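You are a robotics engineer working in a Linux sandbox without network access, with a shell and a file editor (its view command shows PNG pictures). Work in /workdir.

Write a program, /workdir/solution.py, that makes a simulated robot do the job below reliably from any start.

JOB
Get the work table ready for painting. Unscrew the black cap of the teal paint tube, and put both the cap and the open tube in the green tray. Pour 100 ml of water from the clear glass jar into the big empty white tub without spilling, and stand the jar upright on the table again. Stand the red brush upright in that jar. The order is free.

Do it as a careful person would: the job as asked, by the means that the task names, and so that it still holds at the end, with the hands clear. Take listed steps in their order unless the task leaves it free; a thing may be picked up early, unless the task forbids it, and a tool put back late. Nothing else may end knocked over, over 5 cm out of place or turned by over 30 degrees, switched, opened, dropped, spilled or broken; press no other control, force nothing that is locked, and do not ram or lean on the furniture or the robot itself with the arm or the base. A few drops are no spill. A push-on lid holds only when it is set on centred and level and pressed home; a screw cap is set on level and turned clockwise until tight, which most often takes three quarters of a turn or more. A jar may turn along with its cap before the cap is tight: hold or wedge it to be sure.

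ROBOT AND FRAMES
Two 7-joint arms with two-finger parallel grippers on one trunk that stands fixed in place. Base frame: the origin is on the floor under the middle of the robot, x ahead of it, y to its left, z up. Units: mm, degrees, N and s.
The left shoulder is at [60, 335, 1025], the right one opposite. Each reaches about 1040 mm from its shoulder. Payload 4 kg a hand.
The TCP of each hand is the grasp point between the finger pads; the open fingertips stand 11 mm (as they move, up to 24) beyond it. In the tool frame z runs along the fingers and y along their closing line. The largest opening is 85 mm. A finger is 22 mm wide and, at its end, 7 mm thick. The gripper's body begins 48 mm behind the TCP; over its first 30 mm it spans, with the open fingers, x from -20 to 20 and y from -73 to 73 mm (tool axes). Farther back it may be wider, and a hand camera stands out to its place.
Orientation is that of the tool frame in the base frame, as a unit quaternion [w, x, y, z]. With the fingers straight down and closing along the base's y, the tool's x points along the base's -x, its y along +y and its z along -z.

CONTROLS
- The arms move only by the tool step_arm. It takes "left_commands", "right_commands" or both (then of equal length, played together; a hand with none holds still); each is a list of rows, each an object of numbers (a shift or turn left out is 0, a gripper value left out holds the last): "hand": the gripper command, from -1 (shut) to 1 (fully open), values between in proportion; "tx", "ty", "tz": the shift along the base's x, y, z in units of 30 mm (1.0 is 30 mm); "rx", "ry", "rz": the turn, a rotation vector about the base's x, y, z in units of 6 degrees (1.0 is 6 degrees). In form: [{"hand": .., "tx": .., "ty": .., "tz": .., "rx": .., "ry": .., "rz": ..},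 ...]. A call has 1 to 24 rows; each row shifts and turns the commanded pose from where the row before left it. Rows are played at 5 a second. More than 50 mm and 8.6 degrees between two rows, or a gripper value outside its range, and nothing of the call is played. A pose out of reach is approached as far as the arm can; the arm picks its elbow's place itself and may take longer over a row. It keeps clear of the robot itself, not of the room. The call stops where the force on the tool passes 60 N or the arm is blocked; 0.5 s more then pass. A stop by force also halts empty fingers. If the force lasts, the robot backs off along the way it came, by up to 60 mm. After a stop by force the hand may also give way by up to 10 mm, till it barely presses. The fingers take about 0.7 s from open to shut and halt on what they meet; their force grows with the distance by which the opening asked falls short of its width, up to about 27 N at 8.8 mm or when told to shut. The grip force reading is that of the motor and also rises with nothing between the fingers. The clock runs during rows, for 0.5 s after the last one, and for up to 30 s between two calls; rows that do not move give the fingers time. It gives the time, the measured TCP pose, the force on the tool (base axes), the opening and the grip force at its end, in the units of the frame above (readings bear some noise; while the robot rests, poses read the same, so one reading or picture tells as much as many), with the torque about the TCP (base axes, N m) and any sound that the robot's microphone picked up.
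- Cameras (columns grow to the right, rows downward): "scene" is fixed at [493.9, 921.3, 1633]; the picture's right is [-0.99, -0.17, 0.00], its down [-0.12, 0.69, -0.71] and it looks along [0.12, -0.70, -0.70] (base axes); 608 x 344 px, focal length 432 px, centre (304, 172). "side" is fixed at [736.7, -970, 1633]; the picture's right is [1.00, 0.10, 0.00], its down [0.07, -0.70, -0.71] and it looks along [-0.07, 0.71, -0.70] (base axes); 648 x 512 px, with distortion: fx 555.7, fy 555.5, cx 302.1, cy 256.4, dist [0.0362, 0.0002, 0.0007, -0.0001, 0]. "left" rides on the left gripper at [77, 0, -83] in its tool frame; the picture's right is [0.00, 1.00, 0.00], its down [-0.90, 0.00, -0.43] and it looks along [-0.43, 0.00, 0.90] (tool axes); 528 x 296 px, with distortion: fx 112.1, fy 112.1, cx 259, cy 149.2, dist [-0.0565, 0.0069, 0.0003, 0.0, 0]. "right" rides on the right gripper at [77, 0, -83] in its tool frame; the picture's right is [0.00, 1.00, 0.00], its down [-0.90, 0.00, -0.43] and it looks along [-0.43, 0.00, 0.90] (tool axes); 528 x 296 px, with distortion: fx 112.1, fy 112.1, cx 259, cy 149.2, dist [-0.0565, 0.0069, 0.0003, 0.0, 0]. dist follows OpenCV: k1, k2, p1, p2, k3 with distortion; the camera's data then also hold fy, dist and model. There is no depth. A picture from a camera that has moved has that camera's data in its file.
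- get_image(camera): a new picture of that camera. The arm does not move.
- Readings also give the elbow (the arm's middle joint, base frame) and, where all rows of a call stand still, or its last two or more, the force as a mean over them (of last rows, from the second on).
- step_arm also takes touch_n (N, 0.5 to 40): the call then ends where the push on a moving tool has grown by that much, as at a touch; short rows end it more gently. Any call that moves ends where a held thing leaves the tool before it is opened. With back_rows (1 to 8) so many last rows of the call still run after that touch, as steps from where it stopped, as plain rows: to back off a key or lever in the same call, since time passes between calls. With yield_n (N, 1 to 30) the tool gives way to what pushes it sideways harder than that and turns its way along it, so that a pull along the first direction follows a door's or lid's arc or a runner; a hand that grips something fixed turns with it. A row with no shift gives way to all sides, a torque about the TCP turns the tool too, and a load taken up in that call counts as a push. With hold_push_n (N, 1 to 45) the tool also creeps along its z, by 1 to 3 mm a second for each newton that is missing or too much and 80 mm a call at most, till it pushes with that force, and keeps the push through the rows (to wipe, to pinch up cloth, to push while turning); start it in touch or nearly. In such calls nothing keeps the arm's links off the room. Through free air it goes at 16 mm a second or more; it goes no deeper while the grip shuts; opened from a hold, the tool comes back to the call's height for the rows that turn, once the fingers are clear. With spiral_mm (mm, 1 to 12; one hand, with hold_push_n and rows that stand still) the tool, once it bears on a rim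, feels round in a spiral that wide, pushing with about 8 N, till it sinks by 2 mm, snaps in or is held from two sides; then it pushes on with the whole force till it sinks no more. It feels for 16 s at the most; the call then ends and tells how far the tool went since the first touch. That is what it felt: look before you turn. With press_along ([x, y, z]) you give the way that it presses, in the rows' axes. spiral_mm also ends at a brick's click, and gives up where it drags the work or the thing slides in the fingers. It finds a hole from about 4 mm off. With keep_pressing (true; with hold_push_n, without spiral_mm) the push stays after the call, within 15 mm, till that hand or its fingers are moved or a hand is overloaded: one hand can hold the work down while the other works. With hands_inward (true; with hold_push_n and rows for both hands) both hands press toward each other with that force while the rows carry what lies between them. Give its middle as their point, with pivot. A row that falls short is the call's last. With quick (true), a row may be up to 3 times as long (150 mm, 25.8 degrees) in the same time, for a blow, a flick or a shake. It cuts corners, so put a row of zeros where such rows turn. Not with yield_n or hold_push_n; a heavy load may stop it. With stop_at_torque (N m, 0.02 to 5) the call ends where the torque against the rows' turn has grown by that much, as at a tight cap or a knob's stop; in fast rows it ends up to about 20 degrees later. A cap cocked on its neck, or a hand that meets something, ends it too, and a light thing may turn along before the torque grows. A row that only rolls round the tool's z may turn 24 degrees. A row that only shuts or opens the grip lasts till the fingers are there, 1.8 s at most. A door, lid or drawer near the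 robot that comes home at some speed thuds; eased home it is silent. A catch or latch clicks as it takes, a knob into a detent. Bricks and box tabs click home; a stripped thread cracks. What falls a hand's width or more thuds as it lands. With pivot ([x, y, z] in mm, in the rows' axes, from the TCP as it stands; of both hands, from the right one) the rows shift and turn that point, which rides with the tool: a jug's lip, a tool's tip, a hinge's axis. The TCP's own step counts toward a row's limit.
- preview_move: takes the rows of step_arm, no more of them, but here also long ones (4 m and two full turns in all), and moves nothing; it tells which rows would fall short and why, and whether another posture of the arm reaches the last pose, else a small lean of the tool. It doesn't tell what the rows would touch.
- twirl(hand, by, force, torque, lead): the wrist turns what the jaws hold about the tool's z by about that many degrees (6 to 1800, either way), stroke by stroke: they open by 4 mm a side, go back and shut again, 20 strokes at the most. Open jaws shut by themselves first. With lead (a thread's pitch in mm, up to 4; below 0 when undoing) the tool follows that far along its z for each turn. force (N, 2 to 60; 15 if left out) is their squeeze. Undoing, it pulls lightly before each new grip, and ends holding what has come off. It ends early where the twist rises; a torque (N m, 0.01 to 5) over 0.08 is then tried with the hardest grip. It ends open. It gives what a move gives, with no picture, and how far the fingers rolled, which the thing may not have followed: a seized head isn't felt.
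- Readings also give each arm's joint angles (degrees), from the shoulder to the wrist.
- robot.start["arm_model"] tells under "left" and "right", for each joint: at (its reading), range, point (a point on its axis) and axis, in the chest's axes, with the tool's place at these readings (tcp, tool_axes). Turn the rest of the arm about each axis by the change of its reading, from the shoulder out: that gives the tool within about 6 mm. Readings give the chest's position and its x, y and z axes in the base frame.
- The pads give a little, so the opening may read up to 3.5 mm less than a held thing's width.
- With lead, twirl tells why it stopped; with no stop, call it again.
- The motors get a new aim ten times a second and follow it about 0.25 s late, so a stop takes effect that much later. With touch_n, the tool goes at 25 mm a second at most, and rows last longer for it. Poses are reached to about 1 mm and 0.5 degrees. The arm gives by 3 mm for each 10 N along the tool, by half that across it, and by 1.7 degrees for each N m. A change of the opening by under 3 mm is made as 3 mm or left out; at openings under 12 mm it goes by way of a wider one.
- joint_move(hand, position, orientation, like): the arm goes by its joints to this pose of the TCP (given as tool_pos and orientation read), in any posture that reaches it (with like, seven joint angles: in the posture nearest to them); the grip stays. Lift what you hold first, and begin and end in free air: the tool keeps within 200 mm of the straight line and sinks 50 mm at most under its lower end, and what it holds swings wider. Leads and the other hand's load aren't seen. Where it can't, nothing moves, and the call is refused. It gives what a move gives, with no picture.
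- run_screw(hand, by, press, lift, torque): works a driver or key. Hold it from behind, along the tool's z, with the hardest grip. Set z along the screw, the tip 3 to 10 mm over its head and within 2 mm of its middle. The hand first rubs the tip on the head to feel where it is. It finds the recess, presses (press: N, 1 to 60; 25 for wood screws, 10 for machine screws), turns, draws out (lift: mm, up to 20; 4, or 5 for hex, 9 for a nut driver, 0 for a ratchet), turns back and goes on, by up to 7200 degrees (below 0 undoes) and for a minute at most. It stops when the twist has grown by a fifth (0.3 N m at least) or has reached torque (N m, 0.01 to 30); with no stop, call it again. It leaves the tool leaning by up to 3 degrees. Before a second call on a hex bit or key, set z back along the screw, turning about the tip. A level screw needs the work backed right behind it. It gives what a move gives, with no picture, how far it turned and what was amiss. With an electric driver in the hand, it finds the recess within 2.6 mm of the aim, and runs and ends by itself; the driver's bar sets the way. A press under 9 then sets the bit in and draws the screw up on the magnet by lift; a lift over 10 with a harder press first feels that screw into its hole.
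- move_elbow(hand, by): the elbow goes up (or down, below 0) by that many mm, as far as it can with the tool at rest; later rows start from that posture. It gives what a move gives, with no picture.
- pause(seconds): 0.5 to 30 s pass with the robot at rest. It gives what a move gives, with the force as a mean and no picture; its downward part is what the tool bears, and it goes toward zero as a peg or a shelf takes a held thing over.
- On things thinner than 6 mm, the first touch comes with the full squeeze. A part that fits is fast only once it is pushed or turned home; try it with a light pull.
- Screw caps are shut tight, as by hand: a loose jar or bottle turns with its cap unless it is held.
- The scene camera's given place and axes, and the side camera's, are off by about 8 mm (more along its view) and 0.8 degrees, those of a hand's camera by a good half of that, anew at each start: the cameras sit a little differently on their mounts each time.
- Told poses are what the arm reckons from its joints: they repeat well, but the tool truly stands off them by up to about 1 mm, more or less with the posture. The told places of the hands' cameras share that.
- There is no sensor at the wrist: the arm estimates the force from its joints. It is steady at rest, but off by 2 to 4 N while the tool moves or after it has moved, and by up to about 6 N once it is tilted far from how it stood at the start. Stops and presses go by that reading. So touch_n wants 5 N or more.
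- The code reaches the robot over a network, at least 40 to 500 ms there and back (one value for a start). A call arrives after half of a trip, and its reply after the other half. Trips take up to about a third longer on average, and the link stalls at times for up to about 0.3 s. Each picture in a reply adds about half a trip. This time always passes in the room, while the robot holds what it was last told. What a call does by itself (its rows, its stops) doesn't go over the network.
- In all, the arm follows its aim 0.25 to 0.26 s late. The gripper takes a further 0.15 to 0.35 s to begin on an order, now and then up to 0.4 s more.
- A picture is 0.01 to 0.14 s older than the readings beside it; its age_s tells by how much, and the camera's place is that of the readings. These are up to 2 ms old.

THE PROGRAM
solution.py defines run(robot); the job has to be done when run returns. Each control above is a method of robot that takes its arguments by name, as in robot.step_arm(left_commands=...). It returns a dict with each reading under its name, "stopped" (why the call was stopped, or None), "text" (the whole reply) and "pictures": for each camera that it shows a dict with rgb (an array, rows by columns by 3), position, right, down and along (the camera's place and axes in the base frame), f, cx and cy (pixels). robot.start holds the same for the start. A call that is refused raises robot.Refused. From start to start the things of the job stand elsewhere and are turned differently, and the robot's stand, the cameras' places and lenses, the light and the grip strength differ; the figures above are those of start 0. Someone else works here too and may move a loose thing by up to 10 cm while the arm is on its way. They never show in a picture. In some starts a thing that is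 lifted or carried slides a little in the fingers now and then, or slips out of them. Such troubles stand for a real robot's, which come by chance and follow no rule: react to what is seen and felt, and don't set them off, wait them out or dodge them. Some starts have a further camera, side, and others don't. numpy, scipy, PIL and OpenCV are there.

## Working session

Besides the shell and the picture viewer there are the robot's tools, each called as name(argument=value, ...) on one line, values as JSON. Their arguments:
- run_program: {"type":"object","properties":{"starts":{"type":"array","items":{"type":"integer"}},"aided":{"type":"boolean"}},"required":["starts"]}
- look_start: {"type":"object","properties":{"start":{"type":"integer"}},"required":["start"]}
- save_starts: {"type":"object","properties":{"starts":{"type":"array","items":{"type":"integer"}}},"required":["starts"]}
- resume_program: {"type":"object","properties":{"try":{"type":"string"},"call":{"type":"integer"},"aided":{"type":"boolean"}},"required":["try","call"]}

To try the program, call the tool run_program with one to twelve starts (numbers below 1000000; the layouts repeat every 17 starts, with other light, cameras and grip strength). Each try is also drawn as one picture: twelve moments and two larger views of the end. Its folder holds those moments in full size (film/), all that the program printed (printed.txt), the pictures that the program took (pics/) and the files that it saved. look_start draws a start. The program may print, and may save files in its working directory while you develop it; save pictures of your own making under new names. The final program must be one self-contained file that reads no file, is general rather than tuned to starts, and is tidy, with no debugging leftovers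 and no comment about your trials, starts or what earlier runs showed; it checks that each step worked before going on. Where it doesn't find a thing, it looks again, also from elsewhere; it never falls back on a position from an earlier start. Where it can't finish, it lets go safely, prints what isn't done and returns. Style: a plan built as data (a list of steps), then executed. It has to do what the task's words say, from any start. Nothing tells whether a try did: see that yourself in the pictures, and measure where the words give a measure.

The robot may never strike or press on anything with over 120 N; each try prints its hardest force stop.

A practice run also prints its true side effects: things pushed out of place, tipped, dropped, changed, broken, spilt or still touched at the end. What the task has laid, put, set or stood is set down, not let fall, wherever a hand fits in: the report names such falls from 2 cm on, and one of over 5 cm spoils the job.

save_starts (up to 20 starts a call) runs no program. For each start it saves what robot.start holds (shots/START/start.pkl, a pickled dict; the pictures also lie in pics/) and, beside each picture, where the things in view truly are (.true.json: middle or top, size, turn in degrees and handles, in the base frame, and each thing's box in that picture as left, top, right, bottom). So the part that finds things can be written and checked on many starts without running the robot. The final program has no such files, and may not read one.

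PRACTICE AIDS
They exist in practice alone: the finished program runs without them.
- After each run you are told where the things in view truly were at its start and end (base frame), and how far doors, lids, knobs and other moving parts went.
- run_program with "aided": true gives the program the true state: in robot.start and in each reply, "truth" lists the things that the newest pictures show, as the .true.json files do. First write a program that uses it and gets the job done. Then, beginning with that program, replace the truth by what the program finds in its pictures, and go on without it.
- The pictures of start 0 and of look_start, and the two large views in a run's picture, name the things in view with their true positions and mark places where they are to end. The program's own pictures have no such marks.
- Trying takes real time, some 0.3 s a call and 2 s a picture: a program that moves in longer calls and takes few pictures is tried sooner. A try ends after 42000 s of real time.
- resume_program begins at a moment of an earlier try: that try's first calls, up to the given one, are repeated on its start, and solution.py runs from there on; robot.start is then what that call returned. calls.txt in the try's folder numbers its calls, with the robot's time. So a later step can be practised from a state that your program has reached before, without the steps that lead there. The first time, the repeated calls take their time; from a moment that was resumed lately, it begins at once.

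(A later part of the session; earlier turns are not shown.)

```bash
cd /workdir && cat src/g_job.py | sed -n 330,660p
```

```text
    def cap_berths(self, hand, spots):
        """The poses, with their merits, in which a hand can set the cap down at one of some spots."""
        held, parts, others = self.loads[hand].held, self.obstacles(), self.obstacles("tray")
        for spot in spots:
            for tilt in (0, 15, 30, 40, 50, 55):
                axes = attitude(heading_of(spot - SHOULDERS[hand]), tilt)
                upright = min(abs((axes @ held.axis)[2]), 1)
                height = CAP_LENGTH / 2 * upright + CAP_RADIUS * np.sqrt(1 - upright ** 2)
                pose = Pose(spot + height * UP - axes @ held.place, axes)
                room = min(clearance(hand_points(pose, 60), parts), clearance(spot[None], parts) - 25)
                if reaches(hand, pose) and reaches(hand, hovering(pose)) and room > 0:
                    yield min(room, 12) + min(clearance(spot[None], others), 60) / 2 - height - 0.1 * tilt, pose

    def put_in_tray(self, hand, berth_for, cameras):
        """Carries a load over the tray, which is found anew there, and sets it down."""
        name = self.loads[hand].name
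        for _ in range(4):
            berth = berth_for()
            self.arms.move(**{hand: [self.arms.pose(hand).above(900), hovering(berth)]})
            self.carried(hand)
            if self.refind("tray", self.look(*cameras)) < 15:
                break
            print("The tray has moved.")
        else:
            raise Setback("the tray does not stay in one place")
        self.arms.move(**{hand: [berth.raised(60), berth.raised(GAP)]}, speed=30)
        self.set_down(hand, berth)
        self.open_fingers(hand)
        self.stowed.add(name)
        self.arms.move(**{hand: [berth.raised(20).backed(20), hovering(berth).backed(20)]}, speed=35)
        self.refind(name, self.look(*cameras))
        if not self.in_tray(name):
            raise Setback(f"the {name} is not inside the tray")

    def in_tray(self, name):
        """Whether a thing has been set down in the tray and was last seen there."""
        if name not in self.stowed or name not in self.things:
            return False
        thing = self.things[name]
        ends = thing.place + np.outer([-1, 1], thing.axis) * (TUBE_TAIL if name == "tube" else 0)
        return inside(self.thing("tray"), ends).min() > 12

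    def stow_tube(self):
        if not self.in_tray("tube"):
            self.take_tube()
            self.put_in_tray("right", self.tube_berth, ["right"])

    def cap_grasp(self, cap):
        headings = range(-75, 106, 15) if cap.axis[2] > 0.5 else heading_of(cap.axis) + np.array([0, 180])
        return self.pinch("right", "cap", cap.place, headings, (0, 10, -10, 25, -25))

    def stow_cap(self):
        """The left hand puts the cap in the tray, or where that is too far, on the table for the right hand."""
        if self.in_tray("cap"):
            return
        if self.holder("cap") == "left":
            self.make_way("right")
            if not any(self.cap_berths("left", self.tray_spots())):
                self.put_back("left")
                self.refind("cap", self.look(*HANDS))
        if not self.holder("cap"):
            self.make_way("left")
            self.pick_up("cap", self.cap_grasp)
        hand = self.holder("cap")
        self.put_in_tray(hand, lambda: choose(self.cap_berths(hand, self.tray_spots()), "put the cap in the tray"), HANDS)

    def make_way(self, hand):
        self.arms.move(**{hand: [self.arms.pose(hand).backed(50).above(1000), vantage(hand, *OUT_OF_THE_WAY)]})

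    # ------------------------------------------------------------ jar and water

    def poured(self):
        return (self.full - self.water) * ML_PER_MM if self.full else 0.0

    def jar_grasp(self, jar):
        liked, parts = np.interp(jar.place[0], [400, 640], [85, 52]), self.obstacles("jar")

        def options():
            for heading in liked + np.arange(-40, 41, 5):
                pose = Pose(jar.place + JAR_HOLD * UP - 5 * level(heading), attitude(heading, JAR_TILT))
                folded = np.linalg.norm(pose.backed(410).place - SHOULDERS["right"]) < 270
                if reaches("right", pose) and not folded:
                    room = min(clearance(hand_points(pose.backed(back), 85), parts) for back in (0, 60))
                    yield min(room, 10) - 0.1 * abs(heading - liked), pose
        return choose(options(), "take the jar")

    def take_jar(self):
        self.arms.move(right=[self.arms.pose("right").above(1000)])
        self.arms.swing("right", self.jar_grasp(self.thing("jar")).backed(110).raised(186), SIDEWAYS_POSTURE)
        pose = self.close_in("right", "jar", self.jar_grasp, [(90, 50 + GAUGE_RISE), (62, GAUGE_RISE)])
        self.gauge(pose, (30, 0))
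        self.grasp("right", "jar", pose)

    def gauge(self, pose, backs):
        """Reads the water's height from two places, with the open fingers round the standing jar."""
        views = []
        for back in backs:
            if self.arms.feel("right", pose.backed(back).raised(GAUGE_RISE), 10) > 5:
                raise Setback("the right hand met something beside the jar")
            views += self.look("right")
        jar = gauge_jar(views, self.things["jar"], self.water)
        if jar is None:
            raise Setback("the water is not to be seen in the jar")
        self.things["jar"], self.water, self.full = jar, jar.water, self.full or jar.water

    def pour(self):
        if apart(self.arms.pose("left").place, BESIDE_TUB.place) > 20:
            self.make_way("left")
            self.arms.swing("left", BESIDE_TUB, BESIDE_TUB_POSTURE)
        for _ in range(5):
            if not self.holder("jar"):
                self.take_jar()
            if self.poured() > WANTED - SHORTFALL:
                return
            ready = pouring_pose(self.loads["right"].held, self.thing("tub"), 0).raised(SLIDE)
            self.arms.move(right=[self.arms.pose("right").above(ready.place[2]), ready], speed=42, spin=6, ease=4)
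            self.see_held_jar()
            if np.linalg.norm(self.loads["right"].held.place) > JAR_HOLD + 20:
                print("The jar has slid down in the fingers.")
                self.put_back("right")
            elif self.refind("tub", self.look("left")) > 12:
                print("The tub has moved.")
            else:
                return self.tip(pouring_tilts(self.water, WANTED - self.poured()))
        raise Setback("the jar and the tub do not stay in place")

    def see_held_jar(self):
        jar = find_held_jar(self.look("right"), self.carried("right"), self.water)
        if jar is None:
            raise Setback("the jar is not to be seen in the hand")
        self.note("right", "jar", jar)

    def tip(self, track):
        held, tub = self.loads["right"].held, self.things["tub"]
        self.arms.move(right=[pouring_pose(held, tub, tilt) for tilt in (track[0] / 2, track[0])], spin=6, ease=3)
        self.carried("right")
        self.water -= outflow(self.water, track) / ML_PER_MM
        stopped = self.arms.play({"right": [self.arms.pose("right")] + [pouring_pose(held, tub, tilt) for tilt in track[1:]]})
        if stopped:
            raise Setback(f"the pour was stopped ({stopped})")

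    def jar_berth(self):
        """Where the jar stood, or a little farther from the table's edge where there is room."""
        load, parts = self.loads["right"], self.obstacles()
        stood = load.taken.carrying(load.held).place

        def options():
            for shift in (0, 12, 24, 36):
                spot = at(stood, TABLE) + [shift, 0, 0]
                pose = pose_for(load.held, spot, UP, load.taken.axes)
                room = min(clearance(spot[None], parts) - JAR_RADIUS - 20, clearance(hand_points(pose, 85), parts))
                yield min(room, 10) + 0.1 * shift, pose
        return choose(options(), "set the jar down")

    def stand_jar(self):
        """Stands the jar on the table and reads how much it has given."""
        if not self.holder("jar"):
            return
        berth, over = self.jar_berth(), pouring_pose(self.loads["right"].held, self.thing("tub"), 0).raised(SLIDE - 16)
        self.arms.move(right=[over, berth.above(over.place[2]), berth.raised(SLIDE)], speed=45, spin=6, ease=4)
        self.set_down("right", berth)
        self.open_fingers("right")
        self.gauge(berth, (0, 30))
        print(f"The jar has given {self.poured():.0f} ml.")

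    def top_up(self):
        for _ in range(2):
            if self.poured() < WANTED - SHORTFALL:
                self.pour()
            self.stand_jar()
        if abs(self.poured() - WANTED) > SHORTFALL:
            raise Setback(f"the tub has got {self.poured():.0f} ml")

    # ------------------------------------------------------------ brush

    def brush_stands_in_jar(self):
        brush, jar = self.things.get("brush"), self.things.get("jar")
        return (brush and jar and not self.holder("brush") and brush.axis[2] > 0.7
                and apart(brush.place - BRUSH_LENGTH / 2 * brush.axis, jar.place) < JAR_RADIUS + 15)

    def standing_grasps(self, brush, heading, lift):
        """The poses, with their merits, in which the left hand can take a standing brush and lift it."""
        parts = self.obstacles("brush")
        for tilt in range(10, 81, 10):
            axes = attitude(heading, tilt)
            side = unit(axes[:, 1] - (axes[:, 1] @ brush.axis) * brush.axis)
            pose = Pose(brush.place - BRUSH_HOLD * brush.axis, aligning(axes[:, 1], side) @ axes)
            room = min(clearance(hand_points(pose.backed(back), GRIPS["brush"].wide), parts) for back in (0, 50))
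            if room > 5 and reaches("left", pose.shifted(lift * brush.axis)) and reaches("left", pose.backed(50)):
                yield -abs(angle(pose.axes[:, 2], -brush.axis) - 55), pose

    def brush_grasp(self, brush):
        if brush.axis[2] < 0.7:
            return self.pinch("left", "brush", brush.place - BRUSH_HOLD * brush.axis, [heading_of(brush.axis)], (-25, -10, 0))
        return choose(self.standing_grasps(brush, heading_of(brush.place - SHOULDERS["left"]) - 8, 135), "take the brush")

    def way_to_watch(self):
        """The right hand's way to where its camera sees both the jar and the brush."""
        y = min(self.thing("jar").place[1], 120) - 215
        return [self.arms.pose("right").above(900), Pose(np.array([590.0, y, 960.0]), attitude(75, JAR_TILT))]

    def brush_pose(self, foot, heading, axis=UP):
        """The left hand's pose with the brush's foot at a place."""
        return pose_for(self.loads["left"].held, foot + BRUSH_LENGTH * axis, axis, attitude(heading, 48))

    def brush_heading(self, foot, liked):
        """The heading nearest to a liked one with which the left hand can lower the brush to a place."""
        def options():
            for heading in range(-115, 36, 15):
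                pose = self.brush_pose(foot, heading)
                if reaches("left", pose) and reaches("left", pose.raised(90)):
                    room = min(clearance(hand_points(pose.backed(back), 40), self.obstacles("jar")) for back in (0, 120))
                    yield 10 * min(room, 10) - abs(heading - liked), heading
        return choose(options(), "hold the brush upright")

    def take_brush(self):
        brush = self.thing("brush")
        stage = self.brush_grasp(brush).backed(110).raised(30)
        if brush.axis[2] > 0.7:
            self.arms.move(left=[stage.above(1060)], right=self.way_to_watch())
        else:
            self.arms.move(right=self.way_to_watch())
            self.arms.swing("left", stage.above(1000), ELBOW_UP)
        pose = self.close_in("left", "brush", self.brush_grasp, [(110, 30), (40, 0)], ["right"])
        self.grasp("left", "brush", pose)
        axis = self.things["brush"].axis
        self.arms.move(left=[pose.shifted(135 * axis) if axis[2] > 0.7 else pose.above(1050)], speed=40)

    def see_held_brush(self):
        """Holds the brush upright before the right hand's camera, which sees the jar as well."""
        jar = self.thing("jar")
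        foot = np.array([max(jar.place[0], 580), min(jar.place[1], 120), TUB_TOP + 30])
        if self.carried("left").axis[2] > 0.7:
            self.arms.move(left=[self.brush_pose(foot, self.brush_heading(foot, -25))])
        else:
            self.arms.unwind("left")
            self.arms.swing("left", self.brush_pose(foot, self.brush_heading(foot, BRUSH_HEADING)), SIDEWAYS_POSTURE)
        views = self.look("right")
        brush = find_held_brush(views, self.carried("left"), self.arms.pose("left").axes[:, 1])
        if brush is None:
            raise Setback("the brush is not to be seen in the hand")
        self.note("left", "brush", brush)
        if self.refind("jar", views) < 12:
            self.things["jar"] = jar

    def lower_brush(self, lifts, liked):
        """Sets the brush on the jar's floor near the wall, to lean on the rim over the same flat side as before."""
        middle, before = self.thing("jar").place + JAR_FLOOR * UP, self.things["brush"].axis
        heading = self.brush_heading(middle, liked)
        flat_side = (before[2] * before - UP) @ self.loads["left"].taken.axes
        towards = heading_of(self.brush_pose(middle, heading).axes @ flat_side)
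        berth = self.brush_pose(middle + 20 * level(towards), heading, level(towards, 85))
        way = [self.brush_pose(middle + lift * UP, heading) for lift in lifts]
        self.arms.move(left=[*way, berth.raised(40 if lifts else GAP)], speed=40)
        self.set_down("left", berth)
        self.open_fingers("left")
        self.arms.move(left=[berth.backed(50), berth.backed(120).raised(20)], speed=35)
        self.refind("brush", self.look(*HANDS))
        if not self.brush_stands_in_jar():
            raise Setback("the brush does not stand in the jar")
        print(f"The brush leans in the jar by {angle(self.things['brush'].axis, UP):.0f} degrees.")

    def stand_brush(self):
        if self.holder("brush") or self.brush_stands_in_jar():
            self.arms.move(right=self.way_to_watch())
        else:
            self.take_brush()
        if self.holder("brush"):
            self.see_held_brush()
            self.lower_brush((180, 90), BRUSH_HEADING)

    def straighten_brush(self):
        """A brush whose foot has slid across the jar's floor is taken as it leans and set up again."""
        def grasps(brush):
            return self.standing_grasps(brush, BRUSH_HEADING, 0)

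        for _ in range(2):
            if angle(self.things["brush"].axis, UP) < 24 or not any(grasps(self.things["brush"])):
                return
            pose = self.close_in("left", "brush", lambda brush: choose(grasps(brush), "take the brush"), [(50, 0)], ["right"])
            self.grasp("left", "brush", pose)
            self.arms.move(left=[pose.raised(GAP)])
            self.lower_brush((), heading_of(pose.axes[:, 2]))


# ---------------------------------------------------------------- the plan

Step = namedtuple("Step", "title action needs attempts", defaults=(None, 4))
PLAN = [
    Step("look over the table", Job.survey),
    Step("unscrew the cap", Job.unscrew_cap),
    Step("put the open tube in the tray", Job.stow_tube, needs=Job.unscrew_cap),
    Step("put the cap in the tray", Job.stow_cap, needs=Job.unscrew_cap),
    Step("pour the water", Job.pour),
    Step("stand the jar on the table", Job.stand_jar, needs=Job.pour),
    Step("make sure of the 100 ml", Job.top_up, needs=Job.stand_jar, attempts=1),
    Step("stand the brush in the jar", Job.stand_brush),
    Step("straighten the brush", Job.straighten_brush, needs=Job.stand_brush, attempts=1),
]


def carry_out(job, step):
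    """Tries a step, after each setback from a new look at the table; tells whether it was done."""
    for attempt in range(step.attempts):
        try:
            if attempt:
                job.regroup()
            step.action(job)
            return True
        except Setback as setback:
            print(f"Setback in '{step.title}': {setback}.")
    job.let_go_safely()
    return False


def run(robot):
    job, undone = Job(robot), []
    for step in PLAN:
        if any(step.needs is other.action for other in undone) or not carry_out(job, step):
            undone.append(step)
    print("Not done: " + "; ".join(step.title for step in undone) + "." if undone else "The job is done.")
```

```bash
cd /workdir && cat src/d_find.py src/f_pour.py
```

```text
# ---------------------------------------------------------------- finding the things

# From where to where along y each hand can take things.
LEFT_REACH, RIGHT_REACH = (-380, 480), (-620, 440)

# The cap is black, or shines with the ceiling's light, but is never green: its tone, step and share on each floor.
CAP_LOOKS = {TABLE: ("dark", 0.8, 0.5), TRAY_FLOOR: ("plain", 0.4, -1.0)}


def area(known, size, step, y=(-660, 600)):
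    """The plan to search for a thing of a size: round where it was last seen, or else all that can be reached."""
    if known is None:
        return Plan((330, y[0]), (1050, y[1]), step)
    return Plan(known.place[:2] - 110 - size, known.place[:2] + 110 + size, step)


def last_seen(known):
    return [known.place[:2]] if known else []


def tray_rim(centre, heading, inset=0.0):
    along, across = (TRAY_LENGTH / 2 - inset) * level(heading), (TRAY_WIDTH / 2 - inset) * level(heading + 90)
    sides = (along, across), (-across, along), (-along, -across), (across, -along)
    return np.concatenate([line(centre + a + 0.88 * b, centre + a - 0.88 * b, 12) for a, b in sides], -2)


def find_tray(views, known):
    def score(g):
        rim = tray_rim(at(g, TRAY_RIM), g[:, 2])
        return (outline(views, "tray", 0.5, lambda view: rim)
                + 0.5 * filling(views, "tray", tray_rim(at(g, TRAY_RIM), g[:, 2], 12)))

    plan = area(known, 220, 6)
    spots = plan.peaks(plan.mean(plan.blend(views, TRAY_RIM, "tray"), 0, 150), 1, 0)
    if known:
        spots += [known.place[:2], *ring(known.place, 70, 6)[:, :2]]
    headings = heading_of(known.axis) + np.array([-15, 0, 15]) if known else range(0, 180, 30)
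    g, quality = best_of(climb(score, [*spot, heading], [24, 24, 12]) for spot in spots for heading in headings)
    return Thing(at(g, TABLE), level(g[2]), quality) if quality > 0.52 else None


def find_tub(views, known):
    def score(g):
        top = at(g, TUB_TOP)
        return (outline(views, "white", 0.4, lambda view: ring(top, TUB_RADIUS))
                - outline(views, "white", 0.2, lambda view: ring(top, TUB_OPENING))) / 2

    plan = area(known, TUB_RADIUS + 15, 5)
    rings = plan.discs(views, TUB_TOP, "white", 0.4, TUB_RADIUS) - plan.discs(views, TUB_TOP, "white", 0.2, TUB_OPENING)
    g, quality = best_of(climb(score, spot, [8, 8]) for spot in plan.peaks(rings, 3, 40) + last_seen(known))
    return Thing(at(g, TABLE), UP, quality) if quality > 0.3 else None


def tube_score(views, centre, axis, flat, capped):
    """How well a tube fits; its crimped tail lies along flat."""
    def body(view):
        shoulder = arc(view, centre + TUBE_SHOULDER * axis, axis, TUBE_RADIUS)
        half = 27 * flat * np.sign(((shoulder[..., -1, :] - shoulder[..., 0, :]) * flat).sum(-1, keepdims=True))
        return joined(line(centre - TUBE_TAIL * axis - half, centre - TUBE_TAIL * axis + half, 9), shoulder, 14)

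    def cap(view):
        return cylinder(view, centre + CAP_SEAT * axis, axis, CAP_LENGTH, CAP_RADIUS, False)

    teal = outline(views, "teal", 0.6, body)
    return (teal + 0.6 * outline(views, "dark", 1.0, cap)) / 1.6 if capped else teal


def find_tube(views, known, tray, capped):
    """The teal tube lying on the table or in the tray."""
    def score(g):
        return tube_score(views, at(g, floor + 14), level(g[:, 2], 5), level(g[:, 2] + 90), capped)

    plan, floor = area(known, 110, 4), floor_under(tray, known.place) if known else TABLE
    fits = [climb(score, [*known.place[:2], heading_of(known.axis)], [8, 8, 6])] if known else []
    teal = plan.blend(views, floor + 20, "teal")
    for spot in plan.peaks(plan.mean(teal, 0, 45), 2, 110):
        weights = teal * (teal > 0.35) * (apart(plan.xy, spot) < 110)
        if weights.sum() > 40:
            middle = np.average(plan.xy.reshape(-1, 2), 0, weights.ravel())
            way = np.linalg.eigh(np.cov(plan.xy.reshape(-1, 2).T, aweights=weights.ravel()))[1][:, 1]
            fits += [climb(score, [*(middle + 14 * w), heading_of(w)], [10, 10, 8]) for w in (way, -way)]
    g, quality = best_of(fits)
    if fits and floor_under(tray, g) != floor:
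        floor = floor_under(tray, g)
        g, quality = climb(score, g, [8, 8, 4])
    return Thing(at(g, floor + 14), level(g[2], 5), quality) if quality > 0.3 else None


def surface_score(views, middle):
    """How well the bluish disc of the water fits."""
    return outline(views, "blue", 0.12, lambda view: ring(middle, JAR_BORE))


def find_jar(views, known, water, obstacles):
    """The jar by its bluish water and greenish glass; water is about the height of the water over the table."""
    def score(g):
        foot, surface = at(g, TABLE), at(g, TABLE + g[:, 2])
        coloured = soft(np.abs(filling(views, "green", ring(surface, 22, 12)) - 0.1), 0.12, 0.3)
        return (surface_score(views, surface)
                + 0.5 * outline(views, "green", 0.08, lambda view: cylinder(view, foot, UP, JAR_HEIGHT, JAR_RADIUS))
                + 0.5 * outline(views, "dark", 0.25, lambda view: cylinder(view, foot, UP, g[:, 2], JAR_RADIUS))
                + (0.2 * soft(apart(g, known.place), 15, 4) if known else 0.0)
                - coloured - 0.1 * soft(np.abs(g[:, 2] - water), 0, 6)) / 2

    plan = area(known, JAR_RADIUS + 15, 4)
    discs = (plan.discs(views, TABLE + water, "blue", 0.12, JAR_BORE)
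             + 0.5 * plan.discs(views, TABLE + JAR_HEIGHT, "green", 0.08, JAR_RADIUS))
    discs[(apart(plan.xy[:, :, None], obstacles) < obstacles[:, 2] + JAR_RADIUS - 12).any(-1)] = -1
    spots = plan.peaks(discs, 4 if known else 10, 30) + last_seen(known)
    g, _ = best_of(climb(score, [*spot, water], [8, 8, 8], 3) for spot in spots)
    g, quality = climb(score, g, [3, 3, 4], 5)
    return Thing(at(g, TABLE), UP, quality, g[2]) if quality > 0.31 else None


def gauge_jar(views, jar, water):
    """The jar from close by, placed by its rim; the water's height is read down from there, along the far wall."""
    heading = heading_of(jar.place - views[0].place)

    def edge(tone, step, middles, radius, headings, either=-1.0):
        points = middles[:, None] + radius * level(heading + headings)
        return outline(views, tone, step, lambda view: points, closed=False, either=either)

    def rim(g):
        return (edge("green", 0.08, g, JAR_RADIUS, np.linspace(-100, 100, 48))
                + 0.5 * edge("light", 0.5, g, JAR_BORE, np.linspace(140, 220, 24))) / 1.5

    top, clearness = best_of(climb(rim, jar.place + JAR_HEIGHT * UP + by * level(heading), [3, 3, 2]) for by in (-5, 0, 5))
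    heights = np.arange(15, JAR_HEIGHT - 8, 0.1)
    surfaces, far_wall = top + np.outer(heights - JAR_HEIGHT, UP), np.linspace(-70, 70, 48)
    scores = (edge("blue", 0.12, surfaces, JAR_BORE, far_wall) + edge("dark", 0.25, surfaces, JAR_BORE, far_wall, 0.5)) / 2
    best = (scores - 0.003 * np.abs(heights - water)).argmax()
    quality = min(clearness, scores[best])
    return Thing(at(top, TABLE), UP, quality, heights[best]) if quality > 0.15 else None


def rod_score(views, start, end):
    return evidence(views, lambda view: redder(view, line(start, end, 20), unit(end - start)), 0.8 * min(len(views), 2))


def handle_end(views, start, axis, quality):
    """Where the red handle ends, going from start along axis."""
    points = line(start, start + 150 * axis, 151)
    profile = evidence(views, lambda view: redder(view, points[:, None], axis))
    return points[np.cumsum(profile - 0.4 * quality).argmax()]


def brush_top(point, axis):
    """The upper end of a brush that stands in a pot or jar and passes through a point."""
    return point + (BRUSH_LENGTH - (point[2] - TABLE - 6) / axis[2]) * axis


def standing_brush(views, known):
    def rod(g):
        return at(g, 890), unit(at(g[..., 2:], 1))

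    def score(g):
        middle, axis = rod(g)
        return rod_score(views, middle - 40 * axis, middle + 45 * axis) - soft(axis[:, 2], 0.92, 0.6)

    plan = area(known, 60, 5, LEFT_REACH)
    rods = line(plan.points(875), plan.points(905), 3)
    spots = plan.peaks(evidence(views, lambda view: redder(view, rods, UP), 1.6), 6, 30)
    if known:
        spots.append((known.place - 70 * known.axis)[:2])
    g, _ = best_of(climb(score, [*spot, 0, 0], [8, 8, 0.12, 0.12], 5) for spot in spots)
    g, quality = climb(score, g, [2, 2, 0.05, 0.05])
    middle, axis = rod(g)
    return Thing(brush_top(middle, axis), axis, quality)


def lying_brush(views, known):
    """Of the red handle's two ends, the free one has no tan bristles beyond it."""
    def score(g):
        return rod_score(views, at(g, TABLE + 5) - 60 * level(g[:, 2]), at(g, TABLE + 5) + 60 * level(g[:, 2]))

    plan = area(known, 150, 3, LEFT_REACH)
    red = plan.blend(views, TABLE + 5, "red")
    spots = plan.peaks(plan.mean(np.minimum(red - cv2.medianBlur(cv2.medianBlur(red, 5), 5), 0.5), 0, 40), 5, 60)
    g, _ = best_of(climb(score, [*spot, heading], [14, 14, 10], 4) for spot in spots for heading in range(0, 180, 20))
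    g, quality = climb(score, g, [2, 2, 2])
    ends = [(handle_end(views, at(g, TABLE + 5), way, quality), way) for way in level(g[2] + np.array([0, 180]))]
    end, axis = max(ends, key=lambda end: filling(views, "blue", line(end[0] + 42 * end[1], end[0] + 54 * end[1], 6)))
    return Thing(end, axis, quality)


def brush_in_jar(views, jar):
    def rod(g):
        return at(jar.place[:2] + g[:, :2], TABLE + JAR_HEIGHT), unit(at(g[:, 2:], 1))

    def score(g):
        mouth, axis = rod(g)
        return rod_score(views, mouth, mouth + 95 * axis)

    g, quality = best_of(climb(score, [*(28 * way), *(lean * way)], [6, 6, 0.1, 0.1], 5)
                         for way in level(np.arange(0, 360, 30))[:, :2] for lean in (0.2, 0.5))
    mouth, axis = (x[0] for x in rod(g[None]))
    return Thing(brush_top(mouth, axis), axis, quality)


def find_brush(views, known, jar):
    """The red brush in the jar, in its pot or on the table: its place is that of the handle's end."""
    def fits():
        if jar and known and apart(known.place, jar.place) < 150:
            yield brush_in_jar(views, jar)
        yield standing_brush(views, known)
        yield lying_brush(views, known)

    return next((brush for brush in fits() if brush.quality > 0.42), None)


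def cap_fits(views, spot, floor):
    """The cap standing, and lying on its side, as they fit best near a spot."""
    tone, step, either = CAP_LOOKS[floor]

    def score(base, axis):
        return outline(views, tone, step, lambda view: cylinder(view, base, axis, CAP_LENGTH, CAP_RADIUS), either=either)

    def lying(g):
        return score(at(g, floor + CAP_RADIUS) - CAP_LENGTH / 2 * level(g[:, 2]), level(g[:, 2]))

    g, quality = climb(lambda g: score(at(g, floor), UP), spot, [10, 10], 5)
    yield Thing(at(g, floor + CAP_LENGTH / 2), UP, quality), quality
    g, quality = best_of(climb(lying, [*g, heading], [5, 5, 30], 5) for heading in (0, 90))
    yield Thing(at(g, floor + CAP_RADIUS), level(g[2]), quality), quality - 0.04


def find_cap(views, known, tray, obstacles):
    """The loose cap, on the table or in the tray and clear of what else stands there."""
    plan, fits = area(None, CAP_RADIUS, 4, RIGHT_REACH), []
    for floor, (tone, step, _) in CAP_LOOKS.items():
        for spot in last_seen(known) or plan.peaks(plan.discs(views, floor + 16, tone, step, CAP_RADIUS), 12, 30):
            if floor_under(tray, spot) == floor and clearance(at(spot, floor)[None], obstacles) > 3:
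                fits += cap_fits(views, spot, floor)
    cap, quality = best_of(fits)
    return cap if quality > 0.38 else None


def find_pots(views):
    """The middles of the lids of the paint pots."""
    plan = Plan((450, -350), (950, 400), 5)
    spots = plan.peaks(plan.discs(views, POT_TOP, "white", 0.4, POT_RADIUS), 8, 60)
    fits = [climb(lambda g: outline(views, "white", 0.4, lambda view: ring(at(g, POT_TOP), POT_RADIUS)), spot, [8, 8], 4)
            for spot in spots]
    return [g for g, quality in fits if quality > 0.3]


def find_held_tube(views, expected, flat):
    """The capped tube between the fingers, where it may have slid or swung; flat is their closing line."""
    normal = np.cross(expected.axis, flat)

    def tube(g):
        axis = unit(expected.axis + g[:, 3:4] * normal + g[:, 4:5] * flat)
        return expected.place + g[:, :3] @ [expected.axis, normal, flat] + TUBE_HOLD * (expected.axis - axis), axis

    def score(g):
        return tube_score(views, *tube(g), flat, True)

    g, quality = best_of(climb(score, [along, 0, 0, swing, 0], [3, 3, 1, 0.06, 0], 3)
                         for along in (-18, -9, 0, 9, 18) for swing in (-0.3, -0.15, 0, 0.15, 0.3))
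    g, quality = climb(score, g, [1.5, 1.5, 1, 0.03, 0.02])
    return Thing(*(x[0] for x in tube(g[None])), quality) if quality > 0.25 else None


def find_held_jar(views, expected, water):
    """The jar between the fingers, where it may have slid down."""
    feet = expected.place - np.outer(np.arange(-6, JAR_HEIGHT - JAR_HOLD + 10), UP)
    scores = surface_score(views, feet + water * UP)
    return Thing(feet[scores.argmax()], UP, scores.max()) if scores.max() > 0.18 else None


def find_held_brush(views, expected, closing):
    """The brush hanging from the fingers, between whose pads it may have swung."""
    pinched, across = expected.place - BRUSH_HOLD * expected.axis, np.cross(closing, expected.axis)

    def rod(g):
        return pinched + g[:, :2] @ [across, closing], unit(expected.axis + g[:, 2:] * across)

    def score(g):
        held, axis = rod(g)
        return rod_score(views, held - 20 * axis, held - 80 * axis)

    g, quality = best_of(climb(score, [0, 0, swing], [4, 0, 0.05], 4) for swing in np.arange(-4, 5) / 10)
    held, axis = (x[0] for x in rod(g[None]))
    return Thing(held + BRUSH_HOLD * axis, axis, quality) if quality > 0.25 else None


# ---------------------------------------------------------------- pouring

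WANTED, SHORTFALL, USUAL_WATER = 100.0, 10.0, 62.0
ML_PER_MM = np.pi * JAR_BORE ** 2 / 1000

# The lip's discharge coefficient, gravity in mm/s^2, and the seconds that a row lasts.
DISCHARGE, GRAVITY, ROW_TIME = 0.72, 9810.0, 0.2


def tilts(first, last):
    """The jar's tilt row by row: from just short of spilling on to last, a rest, and briskly back."""
    steps = np.r_[first, np.linspace(first, last, 8), np.full(7, last), last - 8.0 * np.arange(1, 7), last - 48.0]
    return np.convolve(np.maximum(steps, 0), [0.5, 0.5], "valid")


def outflow(water, track):
    """The millilitres that run over the lip, as over a weir, while the jar follows a track of tilts."""
    depth = JAR_HEIGHT - JAR_FLOOR
    x = (np.arange(40) + 0.5) / 20 * JAR_BORE
    strips = 2 * np.sqrt(x * (2 * JAR_BORE - x)) * JAR_BORE / 20 / 1000
    heads = np.linspace(0, 30, 16)
    left = start = (water - JAR_FLOOR) * ML_PER_MM
    for tilt in np.radians(np.interp(np.arange(0, len(track) - 1, 0.25), np.arange(len(track)), track)) + 1e-3:
        holds = np.clip(depth + heads[:, None] / np.cos(tilt) - x * np.tan(tilt), 0, depth) @ strips
        head = np.interp(left, holds + 1e-6 * heads, heads)
        left -= ROW_TIME / 4 * DISCHARGE * np.pi / 2 * np.sqrt(GRAVITY * JAR_BORE / np.sin(tilt)) * head ** 2 / 1000
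    return start - left


def pouring_tilts(water, millilitres):
    """The track of tilts that pours so much from a jar whose water stands so high."""
    first = np.degrees(np.arctan((JAR_HEIGHT - water) / JAR_BORE)) - 10
    try:
        return tilts(first, brentq(lambda last: outflow(water, tilts(first, last)) - millilitres, first, 88, xtol=0.05))
    except ValueError:
        raise Setback("the jar holds too little water") from None


def pouring_pose(held, tub, tilt):
    """The right hand's pose with the jar tilted so far and its lip low over the tub's mouth."""
    heading = heading_of(tub.place - SHOULDERS["right"])
    way = level(heading + 90)
    upright = pose_for(held, np.zeros(3), UP, attitude(heading, JAR_TILT))
    tipped = turn(np.cross(UP, way), tilt)
    lip = at(tub.place + 8 * way, TUB_TOP + JAR_HEIGHT * np.cos(np.radians(tilt)) + 16)
    pose = Pose(lip + tipped @ (upright.place - JAR_HEIGHT * UP - JAR_RADIUS * way), tipped @ upright.axes)
    return pose.raised(max(TUB_TOP + 12 - hand_points(pose, 2 * JAR_RADIUS)[:, 2].min(), 0))
```

```bash
cd /workdir && cat src/a_geom.py src/e_arms.py
```

```text
"""Gets the work table ready for painting: opens the teal tube, pours 100 ml, stands the brush in the jar."""
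from collections import namedtuple
from itertools import product

import cv2
import numpy as np
from scipy.optimize import brentq, least_squares
from scipy.spatial.transform import Rotation, Slerp

UP = np.array([0.0, 0.0, 1.0])
HANDS, SIDES = ("left", "right"), {"left": 1, "right": -1}

# Sizes and heights in mm.
TABLE = 740.0
TRAY_LENGTH, TRAY_WIDTH, TRAY_FLOOR, TRAY_RIM = 300.0, 250.0, TABLE + 7, TABLE + 35
TUB_RADIUS, TUB_OPENING, TUB_TOP = 88.0, 65.0, TABLE + 158
JAR_RADIUS, JAR_BORE, JAR_HEIGHT, JAR_FLOOR = 39.5, 37.0, 100.0, 4.0
TUBE_TAIL, TUBE_SHOULDER, TUBE_RADIUS = 75.0, 52.0, 19.3
CAP_SEAT, CAP_LENGTH, CAP_RADIUS = 63.0, 24.5, 18.5
BRUSH_LENGTH, POT_RADIUS, POT_TOP = 216.0, 38.5, TABLE + 55

# How the things are held: from the tube's middle, from the brush's upper end, and over the jar's foot.
TUBE_HOLD, BRUSH_HOLD, JAR_HOLD = 43.0, 55.0, 42.0
JAR_TILT, BRUSH_HEADING = 70.0, -70.0

# How far over its hold on the jar the hand stands to read the water's height.
GAUGE_RISE = 16.0

# The last part of a way down, which is felt for, and the room kept under a load that may slide in the fingers.
GAP, SLIDE = 12.0, 50.0

Thing = namedtuple("Thing", "place axis quality water", defaults=(1.0, None))


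class Setback(Exception):
    """A check has failed; the step may be tried again."""


class Pose(namedtuple("Pose", "place axes")):
    """Where a hand's TCP is, and its tool axes as columns."""

    def shifted(self, by):
        return Pose(self.place + by, self.axes)

    def raised(self, by):
        return self.shifted(by * UP)

    def backed(self, by):
        return self.shifted(-by * self.axes[:, 2])

    def above(self, z):
        return self.raised(max(z - self.place[2], 0))

    def own(self, thing):
        """A thing as told in the tool's axes."""
        return thing._replace(place=(thing.place - self.place) @ self.axes, axis=thing.axis @ self.axes)

    def carrying(self, thing):
        """Where a thing is that is told in the tool's axes."""
        return thing._replace(place=self.place + self.axes @ thing.place, axis=self.axes @ thing.axis)


def unit(v):
    v = np.asarray(v, float)
    return v / np.linalg.norm(v, axis=-1, keepdims=True)


def turn(axis, degrees):
    return cv2.Rodrigues(unit(axis) * np.radians(degrees))[0]


def level(heading, rising=0.0):
    """The unit vector that points along a heading, and upwards by rising degrees."""
    a, b = np.broadcast_arrays(np.radians(heading), np.radians(rising))
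    return np.stack([np.cos(a) * np.cos(b), np.sin(a) * np.cos(b), np.sin(b)], -1)


def heading_of(v):
    return float(np.degrees(np.arctan2(v[1], v[0])))


def wrap(degrees):
    return (degrees + 180.0) % 360.0 - 180.0


def at(xy, z):
    xy = np.asarray(xy, float)[..., :2]
    return np.concatenate([xy, np.broadcast_to(z, xy.shape[:-1])[..., None]], -1)


def apart(a, b):
    """The distance as seen from above."""
    return np.linalg.norm(np.asarray(a)[..., :2] - np.asarray(b)[..., :2], axis=-1)


def soft(x, zero, one):
    return np.clip((x - zero) / (one - zero), 0, 1)


def attitude(heading, tilt):
    """Tool axes: fingers swung up from straight down by tilt towards heading, the camera on that side."""
    return turn(UP, heading) @ turn([0, 1, 0], -tilt) @ np.diag([1.0, -1.0, -1.0])


def ring(centre, radius, count=48):
    return centre[..., None, :] + radius * level(np.arange(count) * 360.0 / count)


def angle(a, b):
    return float(np.degrees(np.arccos(np.clip(a @ b, -1, 1))))


def aligning(a, b):
    """The smallest turn that takes one unit vector to another."""
    return turn(np.cross(a, b) + 1e-12, angle(a, b))


def pose_for(held, place, axis, axes):
    """The pose, as near to axes as can be, that brings a held thing to a place and axis."""
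    axes = aligning(axes @ held.axis, axis) @ axes
    return Pose(place - axes @ held.place, axes)


def clearance(points, obstacles):
    """The least distance from points to upright cylinders (x, y, radius, top)."""
    aside = apart(points[:, None], obstacles) - obstacles[:, 2]
    return np.maximum(aside, points[:, 2:] - obstacles[:, 3]).min(initial=np.inf)


def inside(tray, points):
    """How far points lie inside the tray's rim."""
    offset = at(points, TABLE) - tray.place
    return np.minimum(TRAY_LENGTH / 2 - np.abs(offset @ tray.axis), TRAY_WIDTH / 2 - np.abs(offset @ np.cross(UP, tray.axis)))


def floor_under(tray, place):
    return TRAY_FLOOR if tray and inside(tray, place) > 0 else TABLE


# ---------------------------------------------------------------- moving

def eased(paths, speed, spin, ease):
    """Row by row, the poses along each hand's path; the hands keep time and start and stop gently."""
    tracks = {}
    for hand, path in paths.items():
        places = np.array([pose.place for pose in path])
        turns = Rotation.from_matrix([pose.axes for pose in path])
        efforts = np.maximum(np.linalg.norm(np.diff(places, axis=0), axis=1) / speed,
                             np.degrees((turns[1:] * turns[:-1].inv()).magnitude()) / spin)
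        tracks[hand] = np.r_[0, np.cumsum(efforts + 1e-3)], places, turns
    count = int(np.ceil(max(times[-1] for times, _, _ in tracks.values())))
    shares = np.clip(np.arange(1 - ease, count + ease) / count, 0, 1)

    def smooth(values):
        return np.convolve(values, np.ones(ease) / ease, "valid")

    poses = {}
    for hand, (times, places, turns) in tracks.items():
        track = np.stack([smooth(np.interp(shares * times[-1], times, column)) for column in places.T], -1)
        axes = Slerp(times, turns)(np.clip(smooth(shares), 0, 1) * times[-1]).as_matrix()
        poses[hand] = [Pose(*pair) for pair in zip(track, axes)]
    return poses


def row(start, end):
    spin = np.degrees(Rotation.from_matrix(end.axes @ start.axes.T).as_rotvec())
    return dict(zip(("tx", "ty", "tz", "rx", "ry", "rz"), map(float, np.r_[(end.place - start.place) / 30, spin / 6])))


class Arms:
    """The robot's controls, with its latest readings."""

    def __init__(self, robot):
        self.robot, self.readings = robot, dict(robot.start)
        self.cameras = {hand: Camera() for hand in HANDS}

    def call(self, control, **arguments):
        try:
            reply = getattr(self.robot, control)(**arguments)
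        except self.robot.Refused as refusal:
            raise Setback(f"{control} was refused: {refusal}") from None
        self.readings.update(reply)
        return reply

    def pose(self, hand):
        axes = Rotation.from_quat(np.roll(self.readings[hand + "_orientation"], -1)).as_matrix()
        return Pose(np.array(self.readings[hand + "_tool_pos"], float), axes)

    def opening(self, hand):
        return self.readings[hand + "_gripper_width"]

    def posture(self, hand):
        return [float(a) for a in self.readings[hand + "_joint angles"]]

    def look(self, hand):
        picture = self.call("get_image", camera=hand)["pictures"][hand]
        return View(hand, picture, self.cameras[hand], self.opening(hand))

    def grip(self, hand, opening):
        self.call("step_arm", **{hand + "_commands": [{"hand": opening / 42.5 - 1}]})

    def play(self, poses, openings=None, **options):
        """Goes through poses, one a row; tells why it was stopped, if it was."""
        rows = {hand: [row(*pair) for pair in zip(track, track[1:])] for hand, track in poses.items()}
        for hand, opening in (openings or {}).items():
            rows[hand][0]["hand"] = opening / 42.5 - 1
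        for first in range(0, max(map(len, rows.values())), 24):
            commands = {hand + "_commands": part[first:first + 24] for hand, part in rows.items()}
            stopped = self.call("step_arm", **commands, **options)["stopped"]
            if stopped:
                return stopped
        return None

    def move(self, speed=48.0, spin=8.0, ease=2, openings=None, **paths):
        """Moves one hand or both through free air."""
        stopped = self.play(eased({hand: [self.pose(hand), *path] for hand, path in paths.items()}, speed, spin, ease),
                            openings)
        for hand, path in paths.items():
            if np.linalg.norm(self.pose(hand).place - path[-1].place) > 8 or "left the tool" in (stopped or ""):
                raise Setback(f"the {hand} hand fell short ({stopped})")

    def feel(self, hand, goal, force, speed=5.0):
        """Moves slowly till the hand gets there or touches something; tells how far off it ended."""
        self.play(eased({hand: [self.pose(hand), goal]}, speed, 2.0, 1), touch_n=force)
        return float(np.linalg.norm(self.pose(hand).place - goal.place))

    def roll(self, hand, wrist):
        """Rolls a hand about its fingers till the last joint stands at an angle."""
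        pose, by = self.pose(hand), SIDES[hand] * (wrist - self.posture(hand)[6])
        self.move(**{hand: [Pose(pose.place, pose.axes @ turn(UP, by * k / 4)) for k in (1, 2, 3, 4)]}, spin=16)

    def unwind(self, hand):
        """Brings a last joint that stands near its limit back to the middle, high over the table."""
        if abs(self.posture(hand)[6]) > 120:
            self.move(**{hand: [self.pose(hand).raised(40), Pose(SHOULDERS[hand] + [480, 0, 30], self.pose(hand).axes)]})
            self.roll(hand, 0)

    def swing(self, hand, goal, posture):
        """Goes to a pose by the joints, to end in a posture that leaves room for what follows."""
        orientation = np.roll(Rotation.from_matrix(goal.axes).as_quat(), 1)
        self.call("joint_move", hand=hand, position=goal.place.tolist(), orientation=orientation.tolist(), like=posture)
        if np.linalg.norm(self.pose(hand).place - goal.place) > 10:
            raise Setback(f"the {hand} arm did not get to its posture")


# ---------------------------------------------------------------- room and reach

SHOULDERS = {"left": np.array([60.0, 335.0, 1025.0]), "right": np.array([60.0, -335.0, 1025.0])}
UPPER_ARM, FOREARM, WRIST = 420.0, 310.0, 310.0


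def reaches(hand, pose):
    """Whether an arm gets to a pose without being stretched, folded or bent too far at the wrist."""
    line_to_wrist = pose.backed(WRIST).place - SHOULDERS[hand]
    span = np.linalg.norm(line_to_wrist)
    if not 270 < span < UPPER_ARM + FOREARM - 12:
        return False
    play = np.degrees(np.arccos((span ** 2 + FOREARM ** 2 - UPPER_ARM ** 2) / (2 * span * FOREARM)))
    return angle(line_to_wrist / span, pose.axes[:, 2]) < 108 + 0.5 * play


def hovering(pose):
    """Where a hand stops to look before it sets something down."""
    return pose.raised(120).backed(20)


def hand_points(pose, opening):
    """Points on the outside of the gripper."""
    half = opening / 2
    tip = np.sqrt(57 ** 2 - (half - 5) ** 2) - 32
    sections = (11, half + 8, tip), (11, half + 10, -10), (14, half + 22, -30), (20, half + 31, -48), (20, half + 31, -78)
    fingers = [(a * x, b * y, z) for x, y, z in sections for a in (-1, 1) for b in (-1, -0.5, 0.5, 1) if z < -40 or abs(b) == 1]
    body = [ring(z * UP, 43, 12) for z in (-85, -120, -160, -200, -250)]
    return pose.place + np.concatenate([fingers, *body]) @ pose.axes.T


def choose(options, what):
    """The best of (merit, option)."""
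    options = list(options)
    if not options:
        raise Setback(f"no way to {what} is in reach")
    return max(options, key=lambda option: option[0])[1]
```

```bash
cd /workdir && cat e29.py && cat src/c_fit.py && cat tail.py
```

```text
from data import *
from multiprocessing import Pool
def one(r):
    out=[]; gs=groups(r); last=None
    for g in gs:
        if 'jar' not in g.T: continue
        vs=views(g); j=c(g,'jar'); w=g.things['jar'].water if 'jar' in g.things and g.things['jar'].water else 62.0
        if g.first: t=find_jar(vs,None,62.0,np.zeros((0,4))); kind='survey'
        elif g.who=='close_in' and abs(angle(g.pose['right'].axes[:,2],-UP)-70)<3 and apart(g.pose['right'].place,j)<110: t=find_jar(vs,g.things['jar'],62.0,np.zeros((0,4))); kind='close'
        elif g.who=='see_held_brush': t=find_jar(vs,g.things['jar'],38.0,np.zeros((0,4))); kind='low'
        elif g.who=='see_held_jar':
            t=find_held_jar(vs,g.pose['right'].carrying(g.loads['right'][1]),62.0); kind='held'
            out.append((kind,g.tag,None if t is None else np.r_[t.place-j+[0,0,50],t.quality,0])); continue
        else: continue
        out.append((kind,g.tag,None if t is None else np.r_[t.place-at(j,740),t.quality,t.water]))
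    return out
R=sum(Pool(2).map(one,all_runs(sys.argv[1].split(','))),[])
for k in ('survey','close','held','low'):
    A=np.array([r[2] for r in R if r[0]==k and r[2] is not None]); print(k,len(A),'none',[r[1] for r in R if r[0]==k and r[2] is None],'mean',A.mean(0),'sd',A.std(0),'max',np.abs(A[:,:3]).max(0),'q',np.sort(A[:,3])[:4])


# ---------------------------------------------------------------- fitting outlines

def climb(score, start, reach, rounds=8):
    """The best numbers near start, for a score that rates many guesses at once; and their score."""
    best, reach = np.array(start, float), np.array(reach, float)
    counts = np.where(reach == 0, 1, 5 if np.count_nonzero(reach) < 4 else 3)
    grid = np.stack(np.meshgrid(*[np.linspace(-1, 1, n) for n in counts]), -1).reshape(-1, len(best))
    for _ in range(rounds):
        guesses = best + grid * reach
        scores = score(guesses)
        best, reach = guesses[scores.argmax()], reach * (0.55 if counts.max() == 5 else 0.7)
    return best, float(scores.max())


def best_of(fits):
    return max(fits, key=lambda fit: fit[1], default=(None, 0.0))


def evidence(views, measure, needed=0.8):
    """The mean of measure(view) -> (values, pixels) over the points that the views show; less where too few do."""
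    total = count = 0.0
    for view in views:
        values, pixels = measure(view)
        shown = view.shows(pixels)
        total, count = total + (values * shown).sum(-1), count + shown.sum(-1)
    return total / np.maximum(count, max(needed, len(views) / 3) * shown.shape[-1])


def outline(views, tone, step, curves, closed=True, either=-1.0):
    """From -1 to 1: how clearly a tone is higher by step inside the curves(view) than outside.

    Where it is lower instead, that counts by the share either."""
    def measure(view):
        pixels = view.project(curves(view))
        along = np.roll(pixels, -1, -2) - np.roll(pixels, 1, -2) if closed else np.gradient(pixels, axis=-2)
        out = 1.3 * unit(along[..., ::-1] * [1, -1] + 1e-9)
        out *= np.sign((out * (pixels - pixels.mean(-2, keepdims=True))).sum((-1, -2), keepdims=True))
        rise = np.tanh((view.sample(pixels - out, tone) - view.sample(pixels + out, tone)) / step)
        return np.where(rise > 0, rise, -either * rise), pixels
    return evidence(views, measure)


def filling(views, tone, points):
    """The mean of a tone at points."""
    def measure(view):
        pixels = view.project(points)
        return view.sample(pixels, tone), pixels
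    return evidence(views, measure)


def redder(view, points, axis):
    """How much redder than their surroundings the points of a thin rod are."""
    across = unit(np.cross(axis[..., None, :], view.place - points))
    red = [view.sample(view.project(points + offset * across), "red") for offset in (-12, -2, 2, 12)]
    around = np.maximum(red[0], red[3])
    return (np.tanh((red[1] - around) / 0.6) + np.tanh((red[2] - around) / 0.6)) / 2, view.project(points)


def line(start, end, count):
    return start[..., None, :] + (end - start)[..., None, :] * np.linspace(0, 1, count)[:, None]


def arc(view, centre, axis, radius, far=False):
    """The part of a ring round an axis that faces a camera, or else the rest of it."""
    side = unit(np.cross(axis, view.place - centre) + 1e-9)
    near = np.cross(side, axis)
    edge = np.arccos(np.minimum(radius / np.maximum(((view.place - centre) * near).sum(-1), 1e-3), 0.95))
    angles = (np.where(far, np.pi - edge, edge)[..., None] * np.linspace(-1, 1, 11))[..., None]
    near = near * np.where(far, -1.0, 1.0)[..., None]
    return centre[..., None, :] + radius * (np.cos(angles) * near[..., None, :] + np.sin(angles) * side[..., None, :])


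def joined(a, b, count):
    """The closed curve that two curves make with straight lines between their ends."""
    return np.concatenate([a, line(a[..., -1, :], b[..., -1, :], count)[..., 1:-1, :],
                           b[..., ::-1, :], line(b[..., 0, :], a[..., 0, :], count)[..., 1:-1, :]], -2)


def cylinder(view, base, axis, length, radius, free_base=True):
    """The outline of a cylinder; a base that is not free adjoins something as thick."""
    ahead = ((view.place - base) * axis).sum(-1)
    return joined(arc(view, base, axis, radius, (ahead < 0) & free_base),
                  arc(view, base + np.asarray(length)[..., None] * axis, axis, radius, ahead > length), 10)


# ================= development wrapper =================
import pickle as _pk, time as _time, sys as _sys
np.set_printoptions(precision=1, suppress=True, linewidth=200)
_NAMES = {'letter tray':'tray','mixing tub':'tub','paint tube':'tube','rinsing jar':'jar','flat brush':'brush','tube cap':'cap'}
_SEEN = {}; _LIMIT = 330
def _NEW(t):
    k = (tuple(t['centre']), t.get('tilt')); new = _SEEN.get(t['name']) != k; _SEEN[t['name']] = k; return new
_LOG = open('log.txt', 'w', buffering=1)
_T = {}
def _log(*a): print(*a, file=_LOG)
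_print = print
def print(*a, **k):
    _print(*a, **k)
    if not k: _print('>>>', *a, file=_LOG)
def _who():
    f = _sys._getframe(2); out = []
    while f:
        if f.f_code.co_name not in ('call','play','_call','_call2','_look','<listcomp>','run','_run','<module>') and 'self' in f.f_locals and isinstance(f.f_locals['self'], (Job, Arms)): out.append(f.f_code.co_name)
        f = f.f_back
    return '<'.join(out[:3])
_call0 = Arms.call
def _call(self, control, **a):
    self.n = getattr(self, 'n', 0) + 1
    if self.readings['t'] > _LIMIT: raise SystemExit('dev time limit')
    try: r = _call0(self, control, **a)
    except Setback as e:
        _log(self.n, 'REFUSED', control, e); raise
    rd = self.readings
    if control == 'get_image':
        for t in r.get('truth') or []:
            if not (t['name'] == 'paint tube' and t['centre'][0] > 930 and t['centre'][1] > -150): _T[_NAMES.get(t['name'], t['name'])] = t
        _pk.dump(dict(pic=r['pictures'][a['camera']], read={k: v for k, v in rd.items() if k not in ('pictures','arm_model','truth')}, truth=r.get('truth'), who=_who(),
                      things={k: tuple(v) for k, v in _JOB.things.items()}, loads={h: (l.name, tuple(l.held)) for h, l in _JOB.loads.items()}), open('p%03d.pkl' % self.n, 'wb'))
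        _log(self.n, 'img', a['camera'], _who(), ' '.join('%s%s/%s' % (_NAMES.get(t['name'], t['name']), np.array(t['centre']).astype(int), t.get('tilt')) for t in r.get('truth') or [] if 'centre' in t and (t['name'] in _NAMES) and _NEW(t)))
    else:
        hs = [h for h in HANDS if h + '_commands' in a or a.get('hand') == h]
        _log(self.n, 't%.1f' % rd['t'], control if control != 'step_arm' else 'rows%d' % len(a[hs[0] + '_commands']), _who(),
             ' '.join('%s%s w%.1f g%.0f F%s q%s' % (h[0], np.round(rd[h+'_tool_pos']).astype(int), rd[h+'_gripper_width'], rd[h+'_grasp_force'], np.round(rd[h+'_ft_force']).astype(int), np.round(rd[h+'_joint angles']).astype(int)) for h in hs),
             'STOP ' + r['stopped'] if r.get('stopped') else '', [l[:150] for l in r['text'].split('\n') if 'joints allow' not in l and (':' not in l or l.split(':')[0].split('_')[0] not in ('t','left','right','chest position','chest axes','stopped','truth'))] or '')
    return r
Arms.call = _call
def _wrap(name):
    f = globals()[name]
    def g(*a, **k):
        t0 = _time.process_time(); r = f(*a, **k)
        _log('    ', name, None if r is None else '%s h%.1f r%.1f q%.2f %s' % (r.place, heading_of(r.axis), 90 - angle(r.axis, UP), r.quality, '' if r.water is None else 'w%.1f' % r.water), '%.2fs' % (_time.process_time() - t0))
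        return r
    globals()[name] = g
for _n in 'find_tray find_tub find_tube find_cap find_jar find_brush find_held_tube find_held_brush find_held_jar gauge_jar'.split(): _wrap(_n)
_init0 = Job.__init__
def _init(self, robot):
    global _JOB
    _JOB = self; _init0(self, robot)
Job.__init__ = _init
_run0 = run
def run(robot):
    try: _run0(robot)
    finally:
        _pk.dump({h: c.error for h, c in _JOB.arms.cameras.items()}, open('mounts.pk', 'wb')); _log('END t', _JOB.arms.readings['t'])
```

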